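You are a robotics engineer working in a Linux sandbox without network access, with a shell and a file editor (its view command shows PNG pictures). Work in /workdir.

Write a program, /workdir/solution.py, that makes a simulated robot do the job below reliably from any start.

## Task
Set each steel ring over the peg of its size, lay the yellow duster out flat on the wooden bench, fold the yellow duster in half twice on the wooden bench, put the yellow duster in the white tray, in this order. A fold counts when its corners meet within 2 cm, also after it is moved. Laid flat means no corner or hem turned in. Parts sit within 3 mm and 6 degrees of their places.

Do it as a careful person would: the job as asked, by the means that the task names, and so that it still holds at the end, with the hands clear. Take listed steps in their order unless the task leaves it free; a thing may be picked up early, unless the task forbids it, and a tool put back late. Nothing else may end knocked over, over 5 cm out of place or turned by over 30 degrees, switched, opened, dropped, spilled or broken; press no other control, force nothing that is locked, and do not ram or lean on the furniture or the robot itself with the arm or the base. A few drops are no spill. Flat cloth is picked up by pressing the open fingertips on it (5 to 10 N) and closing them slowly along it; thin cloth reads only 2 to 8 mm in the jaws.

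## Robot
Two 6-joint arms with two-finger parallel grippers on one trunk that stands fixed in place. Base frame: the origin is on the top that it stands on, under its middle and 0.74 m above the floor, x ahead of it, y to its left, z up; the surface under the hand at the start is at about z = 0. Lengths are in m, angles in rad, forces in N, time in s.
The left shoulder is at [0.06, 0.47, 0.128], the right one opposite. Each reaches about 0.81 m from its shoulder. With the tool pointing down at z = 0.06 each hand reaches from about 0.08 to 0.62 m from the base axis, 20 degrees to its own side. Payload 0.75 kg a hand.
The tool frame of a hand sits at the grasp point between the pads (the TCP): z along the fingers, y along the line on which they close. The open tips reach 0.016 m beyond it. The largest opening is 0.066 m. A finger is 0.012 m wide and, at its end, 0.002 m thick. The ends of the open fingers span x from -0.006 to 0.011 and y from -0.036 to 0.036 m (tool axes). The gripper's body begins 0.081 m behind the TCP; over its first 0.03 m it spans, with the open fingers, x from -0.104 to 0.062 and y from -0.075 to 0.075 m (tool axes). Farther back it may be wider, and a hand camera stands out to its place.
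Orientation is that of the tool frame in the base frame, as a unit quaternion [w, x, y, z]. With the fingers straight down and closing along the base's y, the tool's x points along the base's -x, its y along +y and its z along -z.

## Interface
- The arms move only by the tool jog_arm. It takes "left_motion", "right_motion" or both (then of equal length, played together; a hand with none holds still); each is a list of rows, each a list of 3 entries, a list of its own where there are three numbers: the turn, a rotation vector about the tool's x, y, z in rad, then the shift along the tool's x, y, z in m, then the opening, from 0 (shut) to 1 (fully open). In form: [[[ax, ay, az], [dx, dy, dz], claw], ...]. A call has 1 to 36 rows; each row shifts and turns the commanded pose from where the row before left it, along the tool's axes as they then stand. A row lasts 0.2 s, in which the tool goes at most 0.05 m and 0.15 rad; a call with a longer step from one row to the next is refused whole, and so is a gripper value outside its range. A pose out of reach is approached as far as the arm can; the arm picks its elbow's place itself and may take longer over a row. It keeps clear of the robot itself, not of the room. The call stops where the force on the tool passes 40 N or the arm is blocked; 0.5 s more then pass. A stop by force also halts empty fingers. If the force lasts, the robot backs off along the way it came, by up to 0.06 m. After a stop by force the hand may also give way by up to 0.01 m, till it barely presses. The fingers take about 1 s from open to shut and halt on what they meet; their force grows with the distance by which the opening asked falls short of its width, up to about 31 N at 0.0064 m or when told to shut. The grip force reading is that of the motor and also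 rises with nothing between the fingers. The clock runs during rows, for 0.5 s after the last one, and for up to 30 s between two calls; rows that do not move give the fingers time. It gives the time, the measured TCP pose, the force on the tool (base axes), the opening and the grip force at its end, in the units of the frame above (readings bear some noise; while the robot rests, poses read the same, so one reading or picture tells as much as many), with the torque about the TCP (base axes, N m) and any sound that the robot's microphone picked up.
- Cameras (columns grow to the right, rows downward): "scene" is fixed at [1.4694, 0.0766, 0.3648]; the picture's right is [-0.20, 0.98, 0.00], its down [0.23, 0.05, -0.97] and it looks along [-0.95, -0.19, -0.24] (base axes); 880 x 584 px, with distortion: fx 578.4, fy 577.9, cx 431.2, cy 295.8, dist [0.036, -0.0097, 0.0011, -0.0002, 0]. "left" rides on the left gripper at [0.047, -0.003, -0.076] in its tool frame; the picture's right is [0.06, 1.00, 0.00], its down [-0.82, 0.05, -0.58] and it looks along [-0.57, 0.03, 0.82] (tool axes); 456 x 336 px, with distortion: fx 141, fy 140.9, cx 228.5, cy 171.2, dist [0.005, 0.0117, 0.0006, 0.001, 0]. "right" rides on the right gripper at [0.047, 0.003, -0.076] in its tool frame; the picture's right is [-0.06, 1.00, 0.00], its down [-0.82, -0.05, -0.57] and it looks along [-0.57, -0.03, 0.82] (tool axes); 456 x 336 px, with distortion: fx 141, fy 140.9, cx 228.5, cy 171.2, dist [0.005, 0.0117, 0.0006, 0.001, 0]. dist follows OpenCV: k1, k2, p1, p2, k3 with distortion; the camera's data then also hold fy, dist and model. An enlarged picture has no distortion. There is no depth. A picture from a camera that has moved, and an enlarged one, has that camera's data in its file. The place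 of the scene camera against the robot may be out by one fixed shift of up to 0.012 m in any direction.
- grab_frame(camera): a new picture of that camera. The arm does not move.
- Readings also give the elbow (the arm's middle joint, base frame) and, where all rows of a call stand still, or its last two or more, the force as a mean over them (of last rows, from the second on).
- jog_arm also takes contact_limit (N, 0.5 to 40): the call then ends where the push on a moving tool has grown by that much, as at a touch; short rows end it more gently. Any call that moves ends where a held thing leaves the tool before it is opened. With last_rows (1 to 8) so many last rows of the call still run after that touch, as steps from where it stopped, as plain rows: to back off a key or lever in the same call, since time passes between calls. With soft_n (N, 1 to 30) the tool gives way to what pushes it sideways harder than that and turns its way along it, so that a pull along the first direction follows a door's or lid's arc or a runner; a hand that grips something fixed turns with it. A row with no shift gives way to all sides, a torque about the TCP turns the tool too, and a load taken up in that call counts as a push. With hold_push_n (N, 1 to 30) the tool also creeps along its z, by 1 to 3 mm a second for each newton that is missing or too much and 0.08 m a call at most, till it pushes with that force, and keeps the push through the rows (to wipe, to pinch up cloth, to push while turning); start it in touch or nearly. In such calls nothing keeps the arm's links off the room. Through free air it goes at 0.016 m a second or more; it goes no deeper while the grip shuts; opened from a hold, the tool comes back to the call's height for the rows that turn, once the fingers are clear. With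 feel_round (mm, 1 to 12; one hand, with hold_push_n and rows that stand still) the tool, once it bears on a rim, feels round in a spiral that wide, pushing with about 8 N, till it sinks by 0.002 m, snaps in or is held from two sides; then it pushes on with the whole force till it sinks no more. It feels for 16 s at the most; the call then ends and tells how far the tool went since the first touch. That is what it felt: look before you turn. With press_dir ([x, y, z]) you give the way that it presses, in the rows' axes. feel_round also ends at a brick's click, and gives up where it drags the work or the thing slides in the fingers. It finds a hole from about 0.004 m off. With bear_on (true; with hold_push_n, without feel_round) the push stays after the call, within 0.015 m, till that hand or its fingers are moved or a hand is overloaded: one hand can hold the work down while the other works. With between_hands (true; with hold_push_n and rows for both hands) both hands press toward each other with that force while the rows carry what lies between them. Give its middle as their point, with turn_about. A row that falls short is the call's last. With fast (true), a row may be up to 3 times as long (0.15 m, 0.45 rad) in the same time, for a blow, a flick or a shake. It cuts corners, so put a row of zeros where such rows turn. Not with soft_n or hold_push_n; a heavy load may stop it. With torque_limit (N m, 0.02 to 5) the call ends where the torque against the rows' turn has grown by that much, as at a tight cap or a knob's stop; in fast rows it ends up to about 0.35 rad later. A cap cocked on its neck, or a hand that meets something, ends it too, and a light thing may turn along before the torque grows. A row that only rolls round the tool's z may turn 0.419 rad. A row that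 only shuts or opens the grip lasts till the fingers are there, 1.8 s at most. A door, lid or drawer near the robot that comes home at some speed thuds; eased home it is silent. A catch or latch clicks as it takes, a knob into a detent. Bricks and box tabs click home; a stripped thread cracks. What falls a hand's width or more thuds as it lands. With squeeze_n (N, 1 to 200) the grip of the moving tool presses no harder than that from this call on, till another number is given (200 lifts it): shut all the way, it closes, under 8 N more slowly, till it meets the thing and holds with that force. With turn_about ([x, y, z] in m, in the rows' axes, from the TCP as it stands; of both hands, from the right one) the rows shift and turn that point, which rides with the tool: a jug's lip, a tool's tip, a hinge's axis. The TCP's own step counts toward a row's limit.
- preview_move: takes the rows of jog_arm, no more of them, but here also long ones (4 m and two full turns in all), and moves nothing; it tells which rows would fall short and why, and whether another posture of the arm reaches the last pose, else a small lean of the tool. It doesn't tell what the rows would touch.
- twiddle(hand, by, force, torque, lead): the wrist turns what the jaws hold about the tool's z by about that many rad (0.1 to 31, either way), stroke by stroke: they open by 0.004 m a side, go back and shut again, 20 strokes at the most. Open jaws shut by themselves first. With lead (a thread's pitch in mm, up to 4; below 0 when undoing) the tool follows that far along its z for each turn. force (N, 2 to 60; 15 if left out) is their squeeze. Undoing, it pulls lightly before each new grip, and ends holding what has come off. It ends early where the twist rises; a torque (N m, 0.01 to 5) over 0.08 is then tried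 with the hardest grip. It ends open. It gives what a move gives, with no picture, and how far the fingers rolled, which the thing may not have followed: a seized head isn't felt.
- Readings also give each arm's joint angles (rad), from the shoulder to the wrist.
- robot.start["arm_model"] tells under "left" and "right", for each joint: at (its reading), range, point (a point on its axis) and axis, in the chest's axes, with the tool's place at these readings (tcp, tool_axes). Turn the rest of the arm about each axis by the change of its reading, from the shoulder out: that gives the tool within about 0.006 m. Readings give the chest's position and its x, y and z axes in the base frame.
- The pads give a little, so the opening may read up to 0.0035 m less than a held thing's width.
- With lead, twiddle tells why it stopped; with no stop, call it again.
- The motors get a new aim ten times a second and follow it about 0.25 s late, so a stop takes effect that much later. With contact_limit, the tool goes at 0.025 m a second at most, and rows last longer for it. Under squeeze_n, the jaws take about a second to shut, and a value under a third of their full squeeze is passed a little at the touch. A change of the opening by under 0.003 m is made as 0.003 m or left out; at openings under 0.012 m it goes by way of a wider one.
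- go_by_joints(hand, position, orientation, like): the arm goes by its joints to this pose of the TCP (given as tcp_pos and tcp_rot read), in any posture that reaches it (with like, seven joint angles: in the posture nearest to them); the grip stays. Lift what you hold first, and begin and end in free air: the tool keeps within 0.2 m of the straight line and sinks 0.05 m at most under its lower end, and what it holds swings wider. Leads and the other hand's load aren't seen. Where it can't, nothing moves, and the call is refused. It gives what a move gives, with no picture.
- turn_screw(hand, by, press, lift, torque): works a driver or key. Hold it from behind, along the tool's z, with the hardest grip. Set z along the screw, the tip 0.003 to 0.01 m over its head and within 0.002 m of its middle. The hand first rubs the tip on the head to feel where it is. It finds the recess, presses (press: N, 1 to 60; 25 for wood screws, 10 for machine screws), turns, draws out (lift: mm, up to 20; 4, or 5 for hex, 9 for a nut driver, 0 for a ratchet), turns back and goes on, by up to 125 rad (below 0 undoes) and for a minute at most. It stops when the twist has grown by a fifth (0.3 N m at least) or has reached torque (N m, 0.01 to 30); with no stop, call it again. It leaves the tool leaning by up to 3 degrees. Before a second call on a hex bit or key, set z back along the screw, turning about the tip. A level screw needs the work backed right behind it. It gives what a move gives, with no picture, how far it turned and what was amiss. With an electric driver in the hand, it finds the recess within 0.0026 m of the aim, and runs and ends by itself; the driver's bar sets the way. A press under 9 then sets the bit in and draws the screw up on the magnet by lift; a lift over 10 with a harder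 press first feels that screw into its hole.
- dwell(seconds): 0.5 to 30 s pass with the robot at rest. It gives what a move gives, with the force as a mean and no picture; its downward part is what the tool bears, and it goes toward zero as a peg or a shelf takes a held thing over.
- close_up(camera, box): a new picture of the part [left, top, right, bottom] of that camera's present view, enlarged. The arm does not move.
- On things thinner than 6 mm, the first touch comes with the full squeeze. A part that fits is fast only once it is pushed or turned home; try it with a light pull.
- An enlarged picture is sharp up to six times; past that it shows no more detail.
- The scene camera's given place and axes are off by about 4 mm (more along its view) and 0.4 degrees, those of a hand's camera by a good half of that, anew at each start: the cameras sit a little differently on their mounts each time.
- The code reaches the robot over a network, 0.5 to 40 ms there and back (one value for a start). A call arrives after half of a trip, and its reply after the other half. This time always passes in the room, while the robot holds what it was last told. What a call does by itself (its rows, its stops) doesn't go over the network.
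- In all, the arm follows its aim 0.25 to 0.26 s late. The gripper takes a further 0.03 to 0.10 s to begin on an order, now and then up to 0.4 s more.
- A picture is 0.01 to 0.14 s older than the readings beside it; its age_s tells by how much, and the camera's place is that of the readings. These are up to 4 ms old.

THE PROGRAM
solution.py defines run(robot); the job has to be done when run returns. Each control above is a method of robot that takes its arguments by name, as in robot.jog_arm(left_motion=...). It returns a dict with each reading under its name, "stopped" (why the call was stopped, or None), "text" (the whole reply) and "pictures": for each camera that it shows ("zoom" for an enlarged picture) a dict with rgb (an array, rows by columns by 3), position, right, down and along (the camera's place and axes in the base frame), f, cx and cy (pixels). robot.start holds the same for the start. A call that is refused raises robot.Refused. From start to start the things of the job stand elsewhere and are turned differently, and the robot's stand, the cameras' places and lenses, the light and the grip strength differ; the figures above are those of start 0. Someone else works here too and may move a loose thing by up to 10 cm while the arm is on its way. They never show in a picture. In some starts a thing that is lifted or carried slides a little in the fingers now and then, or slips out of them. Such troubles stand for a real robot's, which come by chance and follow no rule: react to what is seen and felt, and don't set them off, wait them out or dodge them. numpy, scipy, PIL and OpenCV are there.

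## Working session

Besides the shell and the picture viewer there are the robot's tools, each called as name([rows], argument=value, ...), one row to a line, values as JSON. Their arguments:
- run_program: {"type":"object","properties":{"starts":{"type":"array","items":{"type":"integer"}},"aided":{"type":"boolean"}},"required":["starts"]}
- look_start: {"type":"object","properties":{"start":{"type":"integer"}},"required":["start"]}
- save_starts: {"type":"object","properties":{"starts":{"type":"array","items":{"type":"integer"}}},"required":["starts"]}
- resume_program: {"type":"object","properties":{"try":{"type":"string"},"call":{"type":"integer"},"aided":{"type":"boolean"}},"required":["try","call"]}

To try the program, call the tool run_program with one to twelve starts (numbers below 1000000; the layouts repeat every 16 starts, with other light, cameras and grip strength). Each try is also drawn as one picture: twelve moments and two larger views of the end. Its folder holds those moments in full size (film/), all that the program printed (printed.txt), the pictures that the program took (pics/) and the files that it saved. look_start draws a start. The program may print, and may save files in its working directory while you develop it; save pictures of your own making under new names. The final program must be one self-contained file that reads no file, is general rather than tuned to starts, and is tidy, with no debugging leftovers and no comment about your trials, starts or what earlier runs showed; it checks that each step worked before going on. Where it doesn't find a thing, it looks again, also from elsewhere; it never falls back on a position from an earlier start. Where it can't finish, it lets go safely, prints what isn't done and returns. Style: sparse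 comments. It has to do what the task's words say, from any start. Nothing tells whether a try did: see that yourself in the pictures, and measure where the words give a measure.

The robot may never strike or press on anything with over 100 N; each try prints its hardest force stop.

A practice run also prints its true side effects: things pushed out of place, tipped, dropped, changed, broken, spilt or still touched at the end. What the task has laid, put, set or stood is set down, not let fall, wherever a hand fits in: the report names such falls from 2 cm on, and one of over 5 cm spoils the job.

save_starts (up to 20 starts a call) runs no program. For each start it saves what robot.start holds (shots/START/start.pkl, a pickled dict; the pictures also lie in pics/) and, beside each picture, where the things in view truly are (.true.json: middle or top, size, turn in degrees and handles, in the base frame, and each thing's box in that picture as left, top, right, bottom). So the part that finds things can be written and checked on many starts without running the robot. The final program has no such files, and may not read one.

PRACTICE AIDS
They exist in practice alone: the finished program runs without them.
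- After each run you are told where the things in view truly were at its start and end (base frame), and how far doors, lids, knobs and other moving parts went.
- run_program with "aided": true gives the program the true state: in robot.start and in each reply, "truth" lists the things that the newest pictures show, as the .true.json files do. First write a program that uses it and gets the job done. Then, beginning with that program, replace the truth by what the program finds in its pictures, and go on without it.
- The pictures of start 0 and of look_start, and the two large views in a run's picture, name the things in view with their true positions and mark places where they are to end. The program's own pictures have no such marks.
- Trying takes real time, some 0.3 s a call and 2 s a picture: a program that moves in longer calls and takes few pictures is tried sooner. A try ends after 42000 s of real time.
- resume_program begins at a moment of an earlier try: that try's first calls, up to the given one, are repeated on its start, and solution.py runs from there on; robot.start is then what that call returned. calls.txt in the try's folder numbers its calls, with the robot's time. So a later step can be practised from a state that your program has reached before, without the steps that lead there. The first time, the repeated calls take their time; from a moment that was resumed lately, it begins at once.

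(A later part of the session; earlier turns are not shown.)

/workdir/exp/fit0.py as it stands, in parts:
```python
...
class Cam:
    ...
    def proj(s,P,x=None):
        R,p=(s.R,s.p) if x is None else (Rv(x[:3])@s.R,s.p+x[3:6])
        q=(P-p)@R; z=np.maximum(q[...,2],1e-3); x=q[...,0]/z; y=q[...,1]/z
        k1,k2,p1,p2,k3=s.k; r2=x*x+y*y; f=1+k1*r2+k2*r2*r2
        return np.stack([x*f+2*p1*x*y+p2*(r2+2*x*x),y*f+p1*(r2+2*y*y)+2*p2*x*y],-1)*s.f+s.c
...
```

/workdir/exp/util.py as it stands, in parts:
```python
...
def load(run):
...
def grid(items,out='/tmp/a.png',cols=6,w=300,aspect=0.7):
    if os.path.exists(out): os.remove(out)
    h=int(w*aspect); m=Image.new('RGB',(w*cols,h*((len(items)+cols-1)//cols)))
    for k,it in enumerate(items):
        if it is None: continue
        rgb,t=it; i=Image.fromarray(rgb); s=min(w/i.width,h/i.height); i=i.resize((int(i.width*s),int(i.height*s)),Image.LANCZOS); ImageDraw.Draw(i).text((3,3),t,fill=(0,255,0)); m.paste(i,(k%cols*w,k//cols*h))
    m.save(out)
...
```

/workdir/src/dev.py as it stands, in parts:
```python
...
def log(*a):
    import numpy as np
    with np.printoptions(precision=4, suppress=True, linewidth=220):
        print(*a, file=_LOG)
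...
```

View /tmp/a.png

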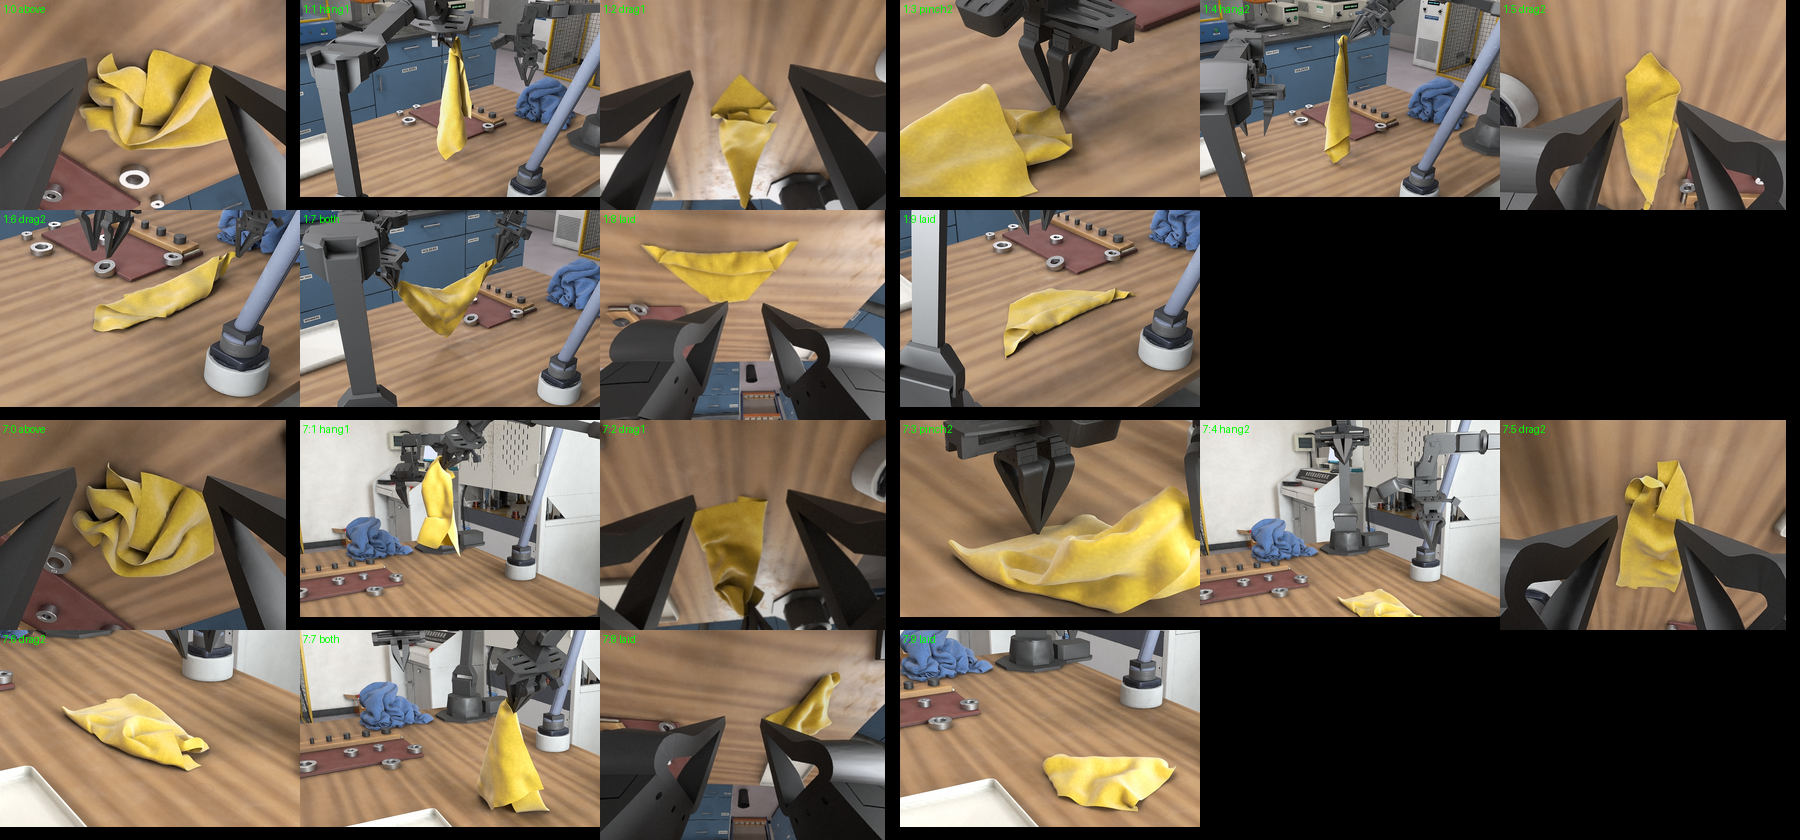

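```bash
cd /workdir && which gcc cc g++ clang; python3 - <<'E'
import json,glob,numpy as np,pickle
for s in range(16):
    T={}
    for c in ('scene','left','right'):
        d=json.load(open(f'shots/{s}/pics/000_{c}.true.json'))
        for t in (d if isinstance(d,list) else d.get('things',d)): T[t['name']]=t
    out=[]
    for n,t in T.items():
        if 'setting ring' in n:
            c=t['centre']; r=np.hypot(c[0]-.06,c[1]+.47); l=np.hypot(c[0]-.06,c[1]-.47)
            out.append(f"{n.split()[0][:8]}({c[0]:.2f},{c[1]:.2f}){'T%d'%t['tilt'] if t['tilt']>3 else ''}{' R%.2f/L%.2f'%(r,l) if r>.66 else ''}{'*' if .1<c[0]<.48 and c[1]>-.1 else ''}")
    st=pickle.load(open(f'shots/{s}/start.pkl','rb'))
    print(s,len(out),' '.join(out),'| D',T.get('yellow duster',{}).get('centre'),'R0',st['right_tcp_pos'][1])
E
grep -v pic runs/006_start1/log.txt | cut -c1-250 | head -30
```

```text
0 6 eight(0.26,-0.14) twelve(0.47,-0.06)* sixteen(0.51,-0.17) twenty(0.58,0.05) R0.74/L0.67 twenty-f(0.37,-0.12) thirty(0.65,-0.19) | D [0.49, 0.114, 0.019] R0 -0.0334
1 6 eight(0.71,-0.07) R0.76/L0.84 twelve(0.71,-0.16) R0.72/L0.91 sixteen(0.55,-0.19) twenty(0.37,-0.23) twenty-f(0.43,-0.09)T16* thirty(0.62,-0.05) R0.70/L0.76 | D [0.513, 0.066, 0.019] R0 -0.6537
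2 6 eight(0.32,-0.15) twelve(0.40,-0.04)* sixteen(0.53,-0.23) twenty(0.56,0.03) R0.71/L0.67 twenty-f(0.32,-0.23) thirty(0.64,-0.12) R0.68/L0.83 | D [0.515, 0.151, 0.019] R0 -0.6653
3 6 eight(0.41,-0.16) twelve(0.31,-0.16) sixteen(0.50,-0.20) twenty(0.39,-0.21) twenty-f(0.61,-0.13) thirty(0.49,-0.07) | D [0.55, 0.092, 0.018] R0 -0.061
4 6 eight(0.28,-0.19) twelve(0.63,-0.16) sixteen(0.53,-0.20) twenty(0.24,-0.12) twenty-f(0.49,-0.09)T14 thirty(0.67,-0.09)T14 R0.72/L0.83 | D [0.544, 0.089, 0.016] R0 -0.6584
5 6 eight(0.35,-0.21)T26 twelve(0.70,-0.10)T25 R0.74/L0.85 sixteen(0.49,-0.23) twenty(0.43,-0.05)* twenty-f(0.42,-0.15) thirty(0.63,-0.22) | D [0.566, 0.125, 0.018] R0 -0.6655
6 6 eight(0.47,-0.08)* twelve(0.40,-0.19) sixteen(0.52,-0.21) twenty(0.32,-0.27) twenty-f(0.35,-0.12)T18 thirty(0.68,-0.07) R0.74/L0.82 | D [0.585, 0.099, 0.018] R0 -0.0395
7 6 eight(0.46,-0.20) twelve(0.69,-0.23) R0.67/L0.94 sixteen(0.54,-0.19) twenty(0.38,-0.14) twenty-f(0.47,-0.08)* thirty(0.66,-0.14) R0.69/L0.86 | D [0.492, 0.07, 0.018] R0 -0.6606
8 6 eight(0.69,-0.17) R0.70/L0.90 twelve(0.62,-0.00) R0.73/L0.73 sixteen(0.58,-0.18) twenty(0.44,-0.14) twenty-f(0.34,-0.16) thirty(0.40,-0.04)* | D [0.453, 0.097, 0.018] R0 -0.6651
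9 6 eight(0.49,0.04) R0.67/L0.61 twelve(0.39,0.09)* sixteen(0.50,-0.12) twenty(0.26,-0.03)* twenty-f(0.35,-0.03)T14* thirty(0.65,0.04) R0.78/L0.73 | D [0.5, 0.184, 0.018] R0 -0.4701
10 6 eight(0.62,-0.22) twelve(0.70,-0.16)T33 R0.71/L0.90 sixteen(0.49,-0.19) twenty(0.33,-0.26) twenty-f(0.42,-0.09)T15* thirty(0.56,-0.11) | D [0.546, 0.135, 0.018] R0 -0.66
11 6 eight(0.32,-0.12) twelve(0.73,-0.22) R0.72/L0.97 sixteen(0.52,-0.20) twenty(0.42,-0.09)T17* twenty-f(0.34,-0.23) thirty(0.56,-0.12) | D [0.577, 0.086, 0.02] R0 -0.6616
12 6 eight(0.43,-0.03)* twelve(0.63,0.04) R0.77/L0.71 sixteen(0.52,-0.18) twenty(0.58,-0.12) twenty-f(0.34,-0.14)T13 thirty(0.67,-0.12) R0.70/L0.85 | D [0.523, 0.072, 0.019] R0 -0.6493
13 6 eight(0.42,0.01)* twelve(0.72,-0.25) R0.70/L0.97 sixteen(0.53,-0.18) twenty(0.49,-0.09)T19 twenty-f(0.39,-0.17) thirty(0.70,-0.08)T12 R0.75/L0.84 | D [0.528, 0.116, 0.02] R0 -0.6452
14 6 eight(0.54,-0.14) twelve(0.64,-0.21) sixteen(0.50,-0.23) twenty(0.37,0.02)* twenty-f(0.35,-0.13)T15 thirty(0.47,-0.14) | D [0.528, 0.117, 0.017] R0 -0.6619
15 6 eight(0.39,0.01)* twelve(0.47,-0.19) sixteen(0.55,-0.22) twenty(0.67,0.03) R0.79/L0.75 twenty-f(0.33,-0.13) thirty(0.68,-0.14) R0.70/L0.87 | D [0.527, 0.135, 0.019] R0 -0.6474
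DUSTER start [0.513, 0.066, 0.019] own [[0.511, -0.01, 0.002], [0.43, 0.081, 0.004], [0.46, 0.119, 0.001], [0.616, 0.117, 0.001]] open 0.27 top 0.057 sides [0.122 0.049 0.156 0.165] diag [0.139 0.189]
DUSTER  [0.513, 0.066, 0.019] own [[0.511, -0.01, 0.002], [0.43, 0.081, 0.004], [0.46, 0.119, 0.001], [0.616, 0.117, 0.001]] open 0.27 top 0.057 sides [0.122 0.049 0.156 0.165] diag [0.139 0.189]
  [7s t=2.6] L aim [0.433, 0.126, 0.14, -0.745, 0.0, 0.0] e [-1.2, 4.2, -1.1] F [-7.7, 7.0, -2.6] w 66.0 R aim [0.25, -0.25, 0.22, 0.858, 0.0, 0.0] e [-0.3, -3.7, 2.4] F [-3.4, -4.2, -4.8] w 66.0
  [11s t=3.5] L aim [0.471, 0.108, 0.066, -0.785, 0.0, 0.0] e [-5.9, 1.8, -2.8] F [-8.3, 7.3, 0.9] w 30.0
  [17s t=4.5] L aim [0.477, 0.107, 0.019, -0.785, 0.0, 0.0] e [-3.8, -1.6, 2.4] F [0.1, -0.9, 1.6] w 30.0
  [111s t=12.8] L aim [0.477, 0.107, 0.019, -0.785, 0.0, 0.0] e [0.4, 0.2, -2.4] F [-2.7, 2.5, 9.2] w 7.8
  [142s t=16.2] L aim [0.28, 0.03, 0.38, -1.107, 0.9, 0.0] e [2.7, -2.2, -11.6] F [3.1, -6.2, 4.2] w 1.8
DUSTER hang1 [0.304, 0.002, 0.195] own [[0.291, 0.037, 0.007], [0.245, -0.02, 0.149], [0.286, 0.014, 0.343], [0.337, -0.028, 0.121]] open 0.1 top 0.378 sides [0.16  0.201 0.232 0.139] diag [0.337 0.096]
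  [185s t=20.4] L aim [0.25, 0.376, 0.09, -0.459, 0.3, 0.0] e [-0.7, -0.3, 2.1] F [3.2, -3.5, 0.9] w 1.8
DUSTER drag1 [0.277, 0.216, 0.02] own [[0.295, 0.051, 0.001], [0.198, 0.168, 0.001], [0.246, 0.366, 0.066], [0.275, 0.129, 0.018]] open 0.34 top 0.096 sides [0.152 0.214 0.244 0.082] diag [0.325 0.088]
  [206s t=22.3] R aim [0.302, 0.001, 0.17, 1.711, 0.0, 0.0] e [2.7, -4.1, -1.7] F [-6.1, -12.4, -4.0] w 66.0
  [219s t=23.5] R aim [0.293, 0.068, 0.066, 1.711, 0.08, 0.0] e [2.2, -4.2, -2.0] F [-5.4, -12.6, -0.6] w 30.0
  [228s t=24.4] R aim [0.29, 0.072, 0.019, 1.711, 0.08, 0.0] e [5.7, -2.0, 3.2] F [0.7, 1.5, 1.8] w 30.0
  [259s t=27.7] R aim [0.29, 0.072, 0.019, 1.711, 0.08, 0.0] e [2.3, 1.5, -1.0] F [-3.3, -8.6, 7.2] w 1.5
  [275s t=29.1] L aim [0.25, 0.376, 0.09, -0.459, 0.3, 0.0] e [-0.7, 0.3, 1.3] F [3.4, -1.9, 0.5] w 39.8 R aim [0.29, 0.072, 0.015, 1.711, 0.08, 0.0] e [2.3, 1.5, 3.0] F [-3.8, -9.7, 6.3] w 1.5
  [288s t=30.7] L aim [0.25, 0.376, 0.21, -0.459, 0.3, 0.0] e [-2.1, 0.6, -4.5] F [1.0, 0.1, -2.0] w 39.8
  [317s t=33.6] L aim [0.25, 0.33, 0.22, -0.635, 0.0, 0.0] e [-1.9, 2.3, -1.6] F [-2.1, 2.2, -2.6] w 39.8 R aim [0.28, 0.0, 0.4, 1.133, 1.0, 0.0] e [3.2, 5.8, -20.1] F [-1.0, -1.5, -5.0] w 1.3
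DUSTER hang2 [0.302, 0.028, 0.187] own [[0.286, 0.002, 0.36], [0.333, 0.019, 0.14], [0.295, 0.053, 0.001], [0.321, 0.006, 0.125]] open 0.09 top 0.382 sides [0.226 0.148 0.135 0.238] diag [0.363 0.023]
  [364s t=38.4] R aim [0.25, -0.308, 0.06, 0.707, 0.3, 0.0] e [1.3, 1.1, 0.1] F [1.9, 4.3, 0.7] w 1.3
DUSTER drag2 [0.265, -0.113, 0.01] own [[0.244, -0.317, 0.047], [0.266, -0.081, 0.002], [0.264, 0.083, 0.005], [0.265, -0.087, 0.002]] open 0.36 top 0.054 sides [0.241 0.164 0.17  0.235] diag [0.403 0.006]
  [380s t=40.5] L aim [0.263, 0.053, 0.17, -1.603, 0.0, 0.0] e [-0.9, 5.5, -5.8] F [-4.0, 6.9, -1.8] w 39.8
  [395s t=41.8] L aim [0.263, 0.061, 0.066, -1.603, 0.0, 0.0] e [-1.5, 0.1, -1.1] F [0.2, -1.0, 2.6] w 29.8
  [404s t=42.7] L aim [0.265, 0.061, 0.019, -1.603, 0.0, 0.0] e [-0.9, 0.5, 0.3] F [-0.8, -0.9, 2.6] w 29.8
  [433s t=46.5] L aim [0.265, 0.061, 0.019, -1.603, 0.0, 0.0] e [2.3, -0.8, -3.3] F [1.0, -3.5, 9.1] w 1.8
D 0.36044941625004623
  [458s t=49.2] L aim [0.36, 0.225, 0.24, -1.271, 0.5, 0.0] e [-1.6, 0.3, -5.6] F [-4.1, 1.8, -2.2] w 1.6 R aim [0.36, -0.125, 0.24, 1.271, 0.5, 0.0] e [-1.1, -0.9, -9.2] F [-5.4, -4.8, -3.4] w 1.3
DUSTER both [0.365, 0.057, 0.155] own [[0.357, -0.136, 0.216], [0.342, 0.083, 0.083], [0.354, 0.241, 0.221], [0.374, 0.059, 0.02]] open 0.26 top 0.233 sides [0.257 0.21  0.272 0.277] diag [0.377 0.075]
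  [483s t=52.2] L aim [0.19, 0.23, 0.028, -1.271, 0.5, 0.0] e [1.2, 4.3, -0.3] F [2.8, -4.6, -0.9] w 1.6 R aim [0.19, -0.13, 0.028, 1.271, 0.5, 0.0] e [2.6, 1.3, -1.6] F [2.9, 2.7, -0.4] w 1.3
  [496s t=53.9] L aim [0.19, 0.23, 0.028, -1.271, 0.5, 0.0] e [0.4, 5.1, -0.9] F [-1.3, 2.8, -0.5] w 39.8 R aim [0.19, -0.13, 0.028, 1.271, 0.5, 0.0] e [2.2, 1.5, -1.6] F [-1.3, 1.3, 1.1] w 40.4
  [500s t=55.3] L aim [0.19, 0.23, 0.108, -1.271, 0.5, 0.0] e [-0.4, 5.8, -7.0] F [0.3, 0.0, -4.2] w 39.8 R aim [0.19, -0.13, 0.108, 1.271, 0.5, 0.0] e [0.8, -2.2, -10.1] F [0.1, -1.1, -5.0] w 40.4which: no gcc in (/usr/local/sbin:/usr/local/bin:/usr/sbin:/usr/bin:/sbin:/bin)
which: no cc in (/usr/local/sbin:/usr/local/bin:/usr/sbin:/usr/bin:/sbin:/bin)
which: no g++ in (/usr/local/sbin:/usr/local/bin:/usr/sbin:/usr/bin:/sbin:/bin)
which: no clang in (/usr/local/sbin:/usr/local/bin:/usr/sbin:/usr/bin:/sbin:/bin)
```

```bash
cd /workdir && cat > /tmp/m.py <<'E'
import sys; sys.path.insert(0,'/workdir/exp')
from fit0 import *; from util import grid
items=[]
for s in (1,7,13):
    st=pickle.load(open(f'shots/{s}/start.pkl','rb')); c=Cam(st['pictures']['scene']); im=c.rgb.copy()
    for x in np.arange(0,.41,.1):
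        u=c.proj(np.array([[x,0,z] for z in np.arange(0,.81,.1)])); cv2.polylines(im,[u.astype(np.int32)],False,(255,0,0),1)
    for z in np.arange(0,.81,.1):
        u=c.proj(np.array([[x,0,z] for x in np.arange(0,.41,.1)])); cv2.polylines(im,[u.astype(np.int32)],False,(255,0,0),1)
    items.append((im,str(s)))
grid(items,cols=3,w=620)
print(st['arm_model']['right'])
E
python3 /tmp/m.py
```

```text
{'at': [-0.503, 0.03072, 0.0, 1.58668, -0.00209, 1.55195, -0.50056], 'range': [[-3.05433, 3.05433], [-1.81514, 1.22173], [0.0, 0.0], [0.03491, 3.10669], [-3.05433, 3.05433], [-1.8326, 2.19911], [-3.05433, 3.05433]], 'point': [[0.06, -0.47, -0.048], [0.06, -0.47, 0.0], [0.06, -0.47, 0.0], [0.1202, -0.5031, 0.2981], [0.2953, -0.5995, 0.2887], [0.3828, -0.6476, 0.2841], [0.3801, -0.6464, 0.1794]], 'axis': [[0.0, 0.0, 1.0], [0.482, 0.8761, 0.0], [0.0, 0.0, 0.0], [0.482, 0.8761, 0.0], [0.8752, -0.4815, -0.0466], [0.482, 0.8762, -0.0022], [-0.0254, 0.0115, -0.9996]], 'slides': [False, False, False, False, False, False, False], 'tcp': [0.3778, -0.6453, 0.0844], 'tool_axes': [[-0.9997, 0.0031, 0.0246], [0.0034, 0.9999, 0.0114], [-0.0246, 0.0115, -0.9996]]}
```

View /tmp/a.png

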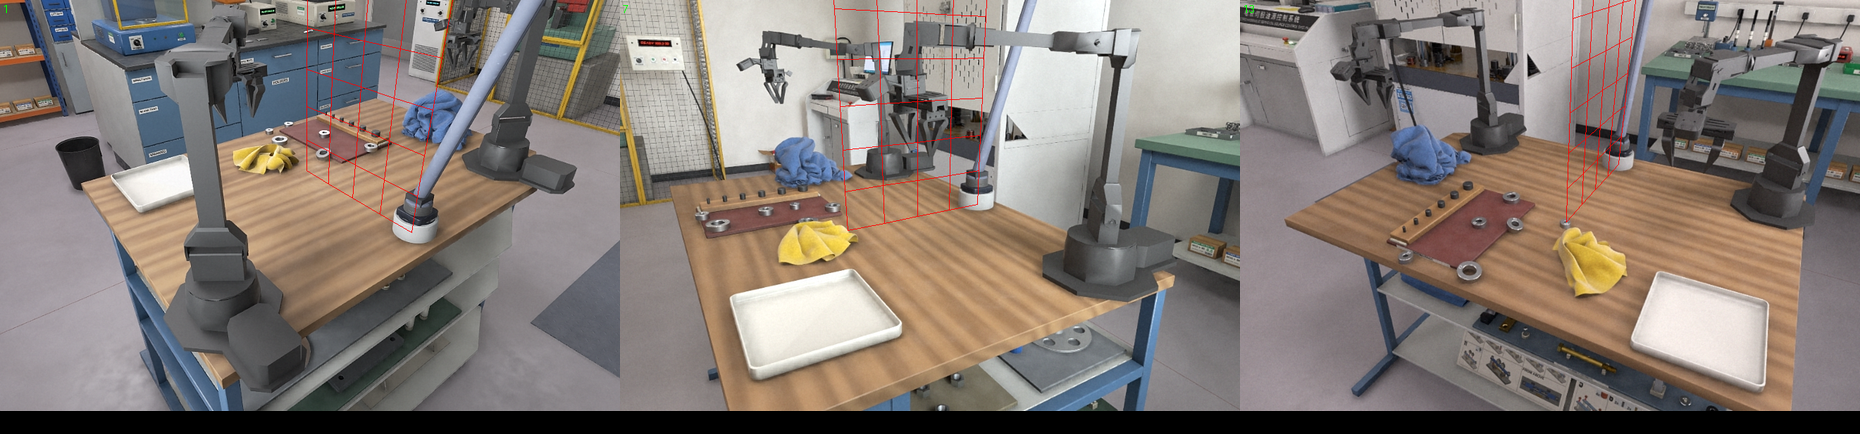

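```bash
cd /workdir && cat > /tmp/c.py <<'E'
import sys; sys.path.insert(0,'/workdir/exp')
from fit0 import *; from util import *
import glob,os
items=[]
ims=[]
for s in range(16):
    st=pickle.load(open(f'shots/{s}/start.pkl','rb')); ims.append((st['pictures']['left']['rgb'],f'{s}'))
for r in sorted(glob.glob('runs/006*')):
    L=[e for e in load(os.path.basename(r)) if e['cam']!='scene']
    ims+= [(pic(e)['rgb'],r[-2:]+e['tag']) for e in L[1:3]]
def chroma(rgb):
    l=np.log(cv2.GaussianBlur(rgb.astype(np.float32),(0,0),1)+4)
    return l[...,0]-l[...,1], l[...,1]-l[...,2]
H=[]
for rgb,t in ims[:24]:
    a,b=chroma(rgb); ok=rgb.max(2)>50
    h,_,_=np.histogram2d(b[ok],a[ok],bins=(100,150),range=((-.3,1.7),(-.3,.9)))
    im=cv2.applyColorMap((np.log1p(h)/np.log1p(2000)*255).clip(0,255).astype(np.uint8),cv2.COLORMAP_INFERNO)[...,::-1].copy()
    im=cv2.resize(im,(300,200),interpolation=cv2.INTER_NEAREST)
    f=lambda a,b:(int((a+.3)/1.2*300),int((b+.3)/2*200))
    cv2.line(im,f(0,-.3),f(0,1.7),(0,90,0)); cv2.line(im,f(-.3,0),f(.9,0),(0,90,0)); cv2.line(im,f(0,.15),f(.6,1.35),(0,160,255))
    H.append((im,t))
grid(H,cols=6,w=270,aspect=.67)
E
python3 /tmp/c.py
```

```text
(no output)
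```

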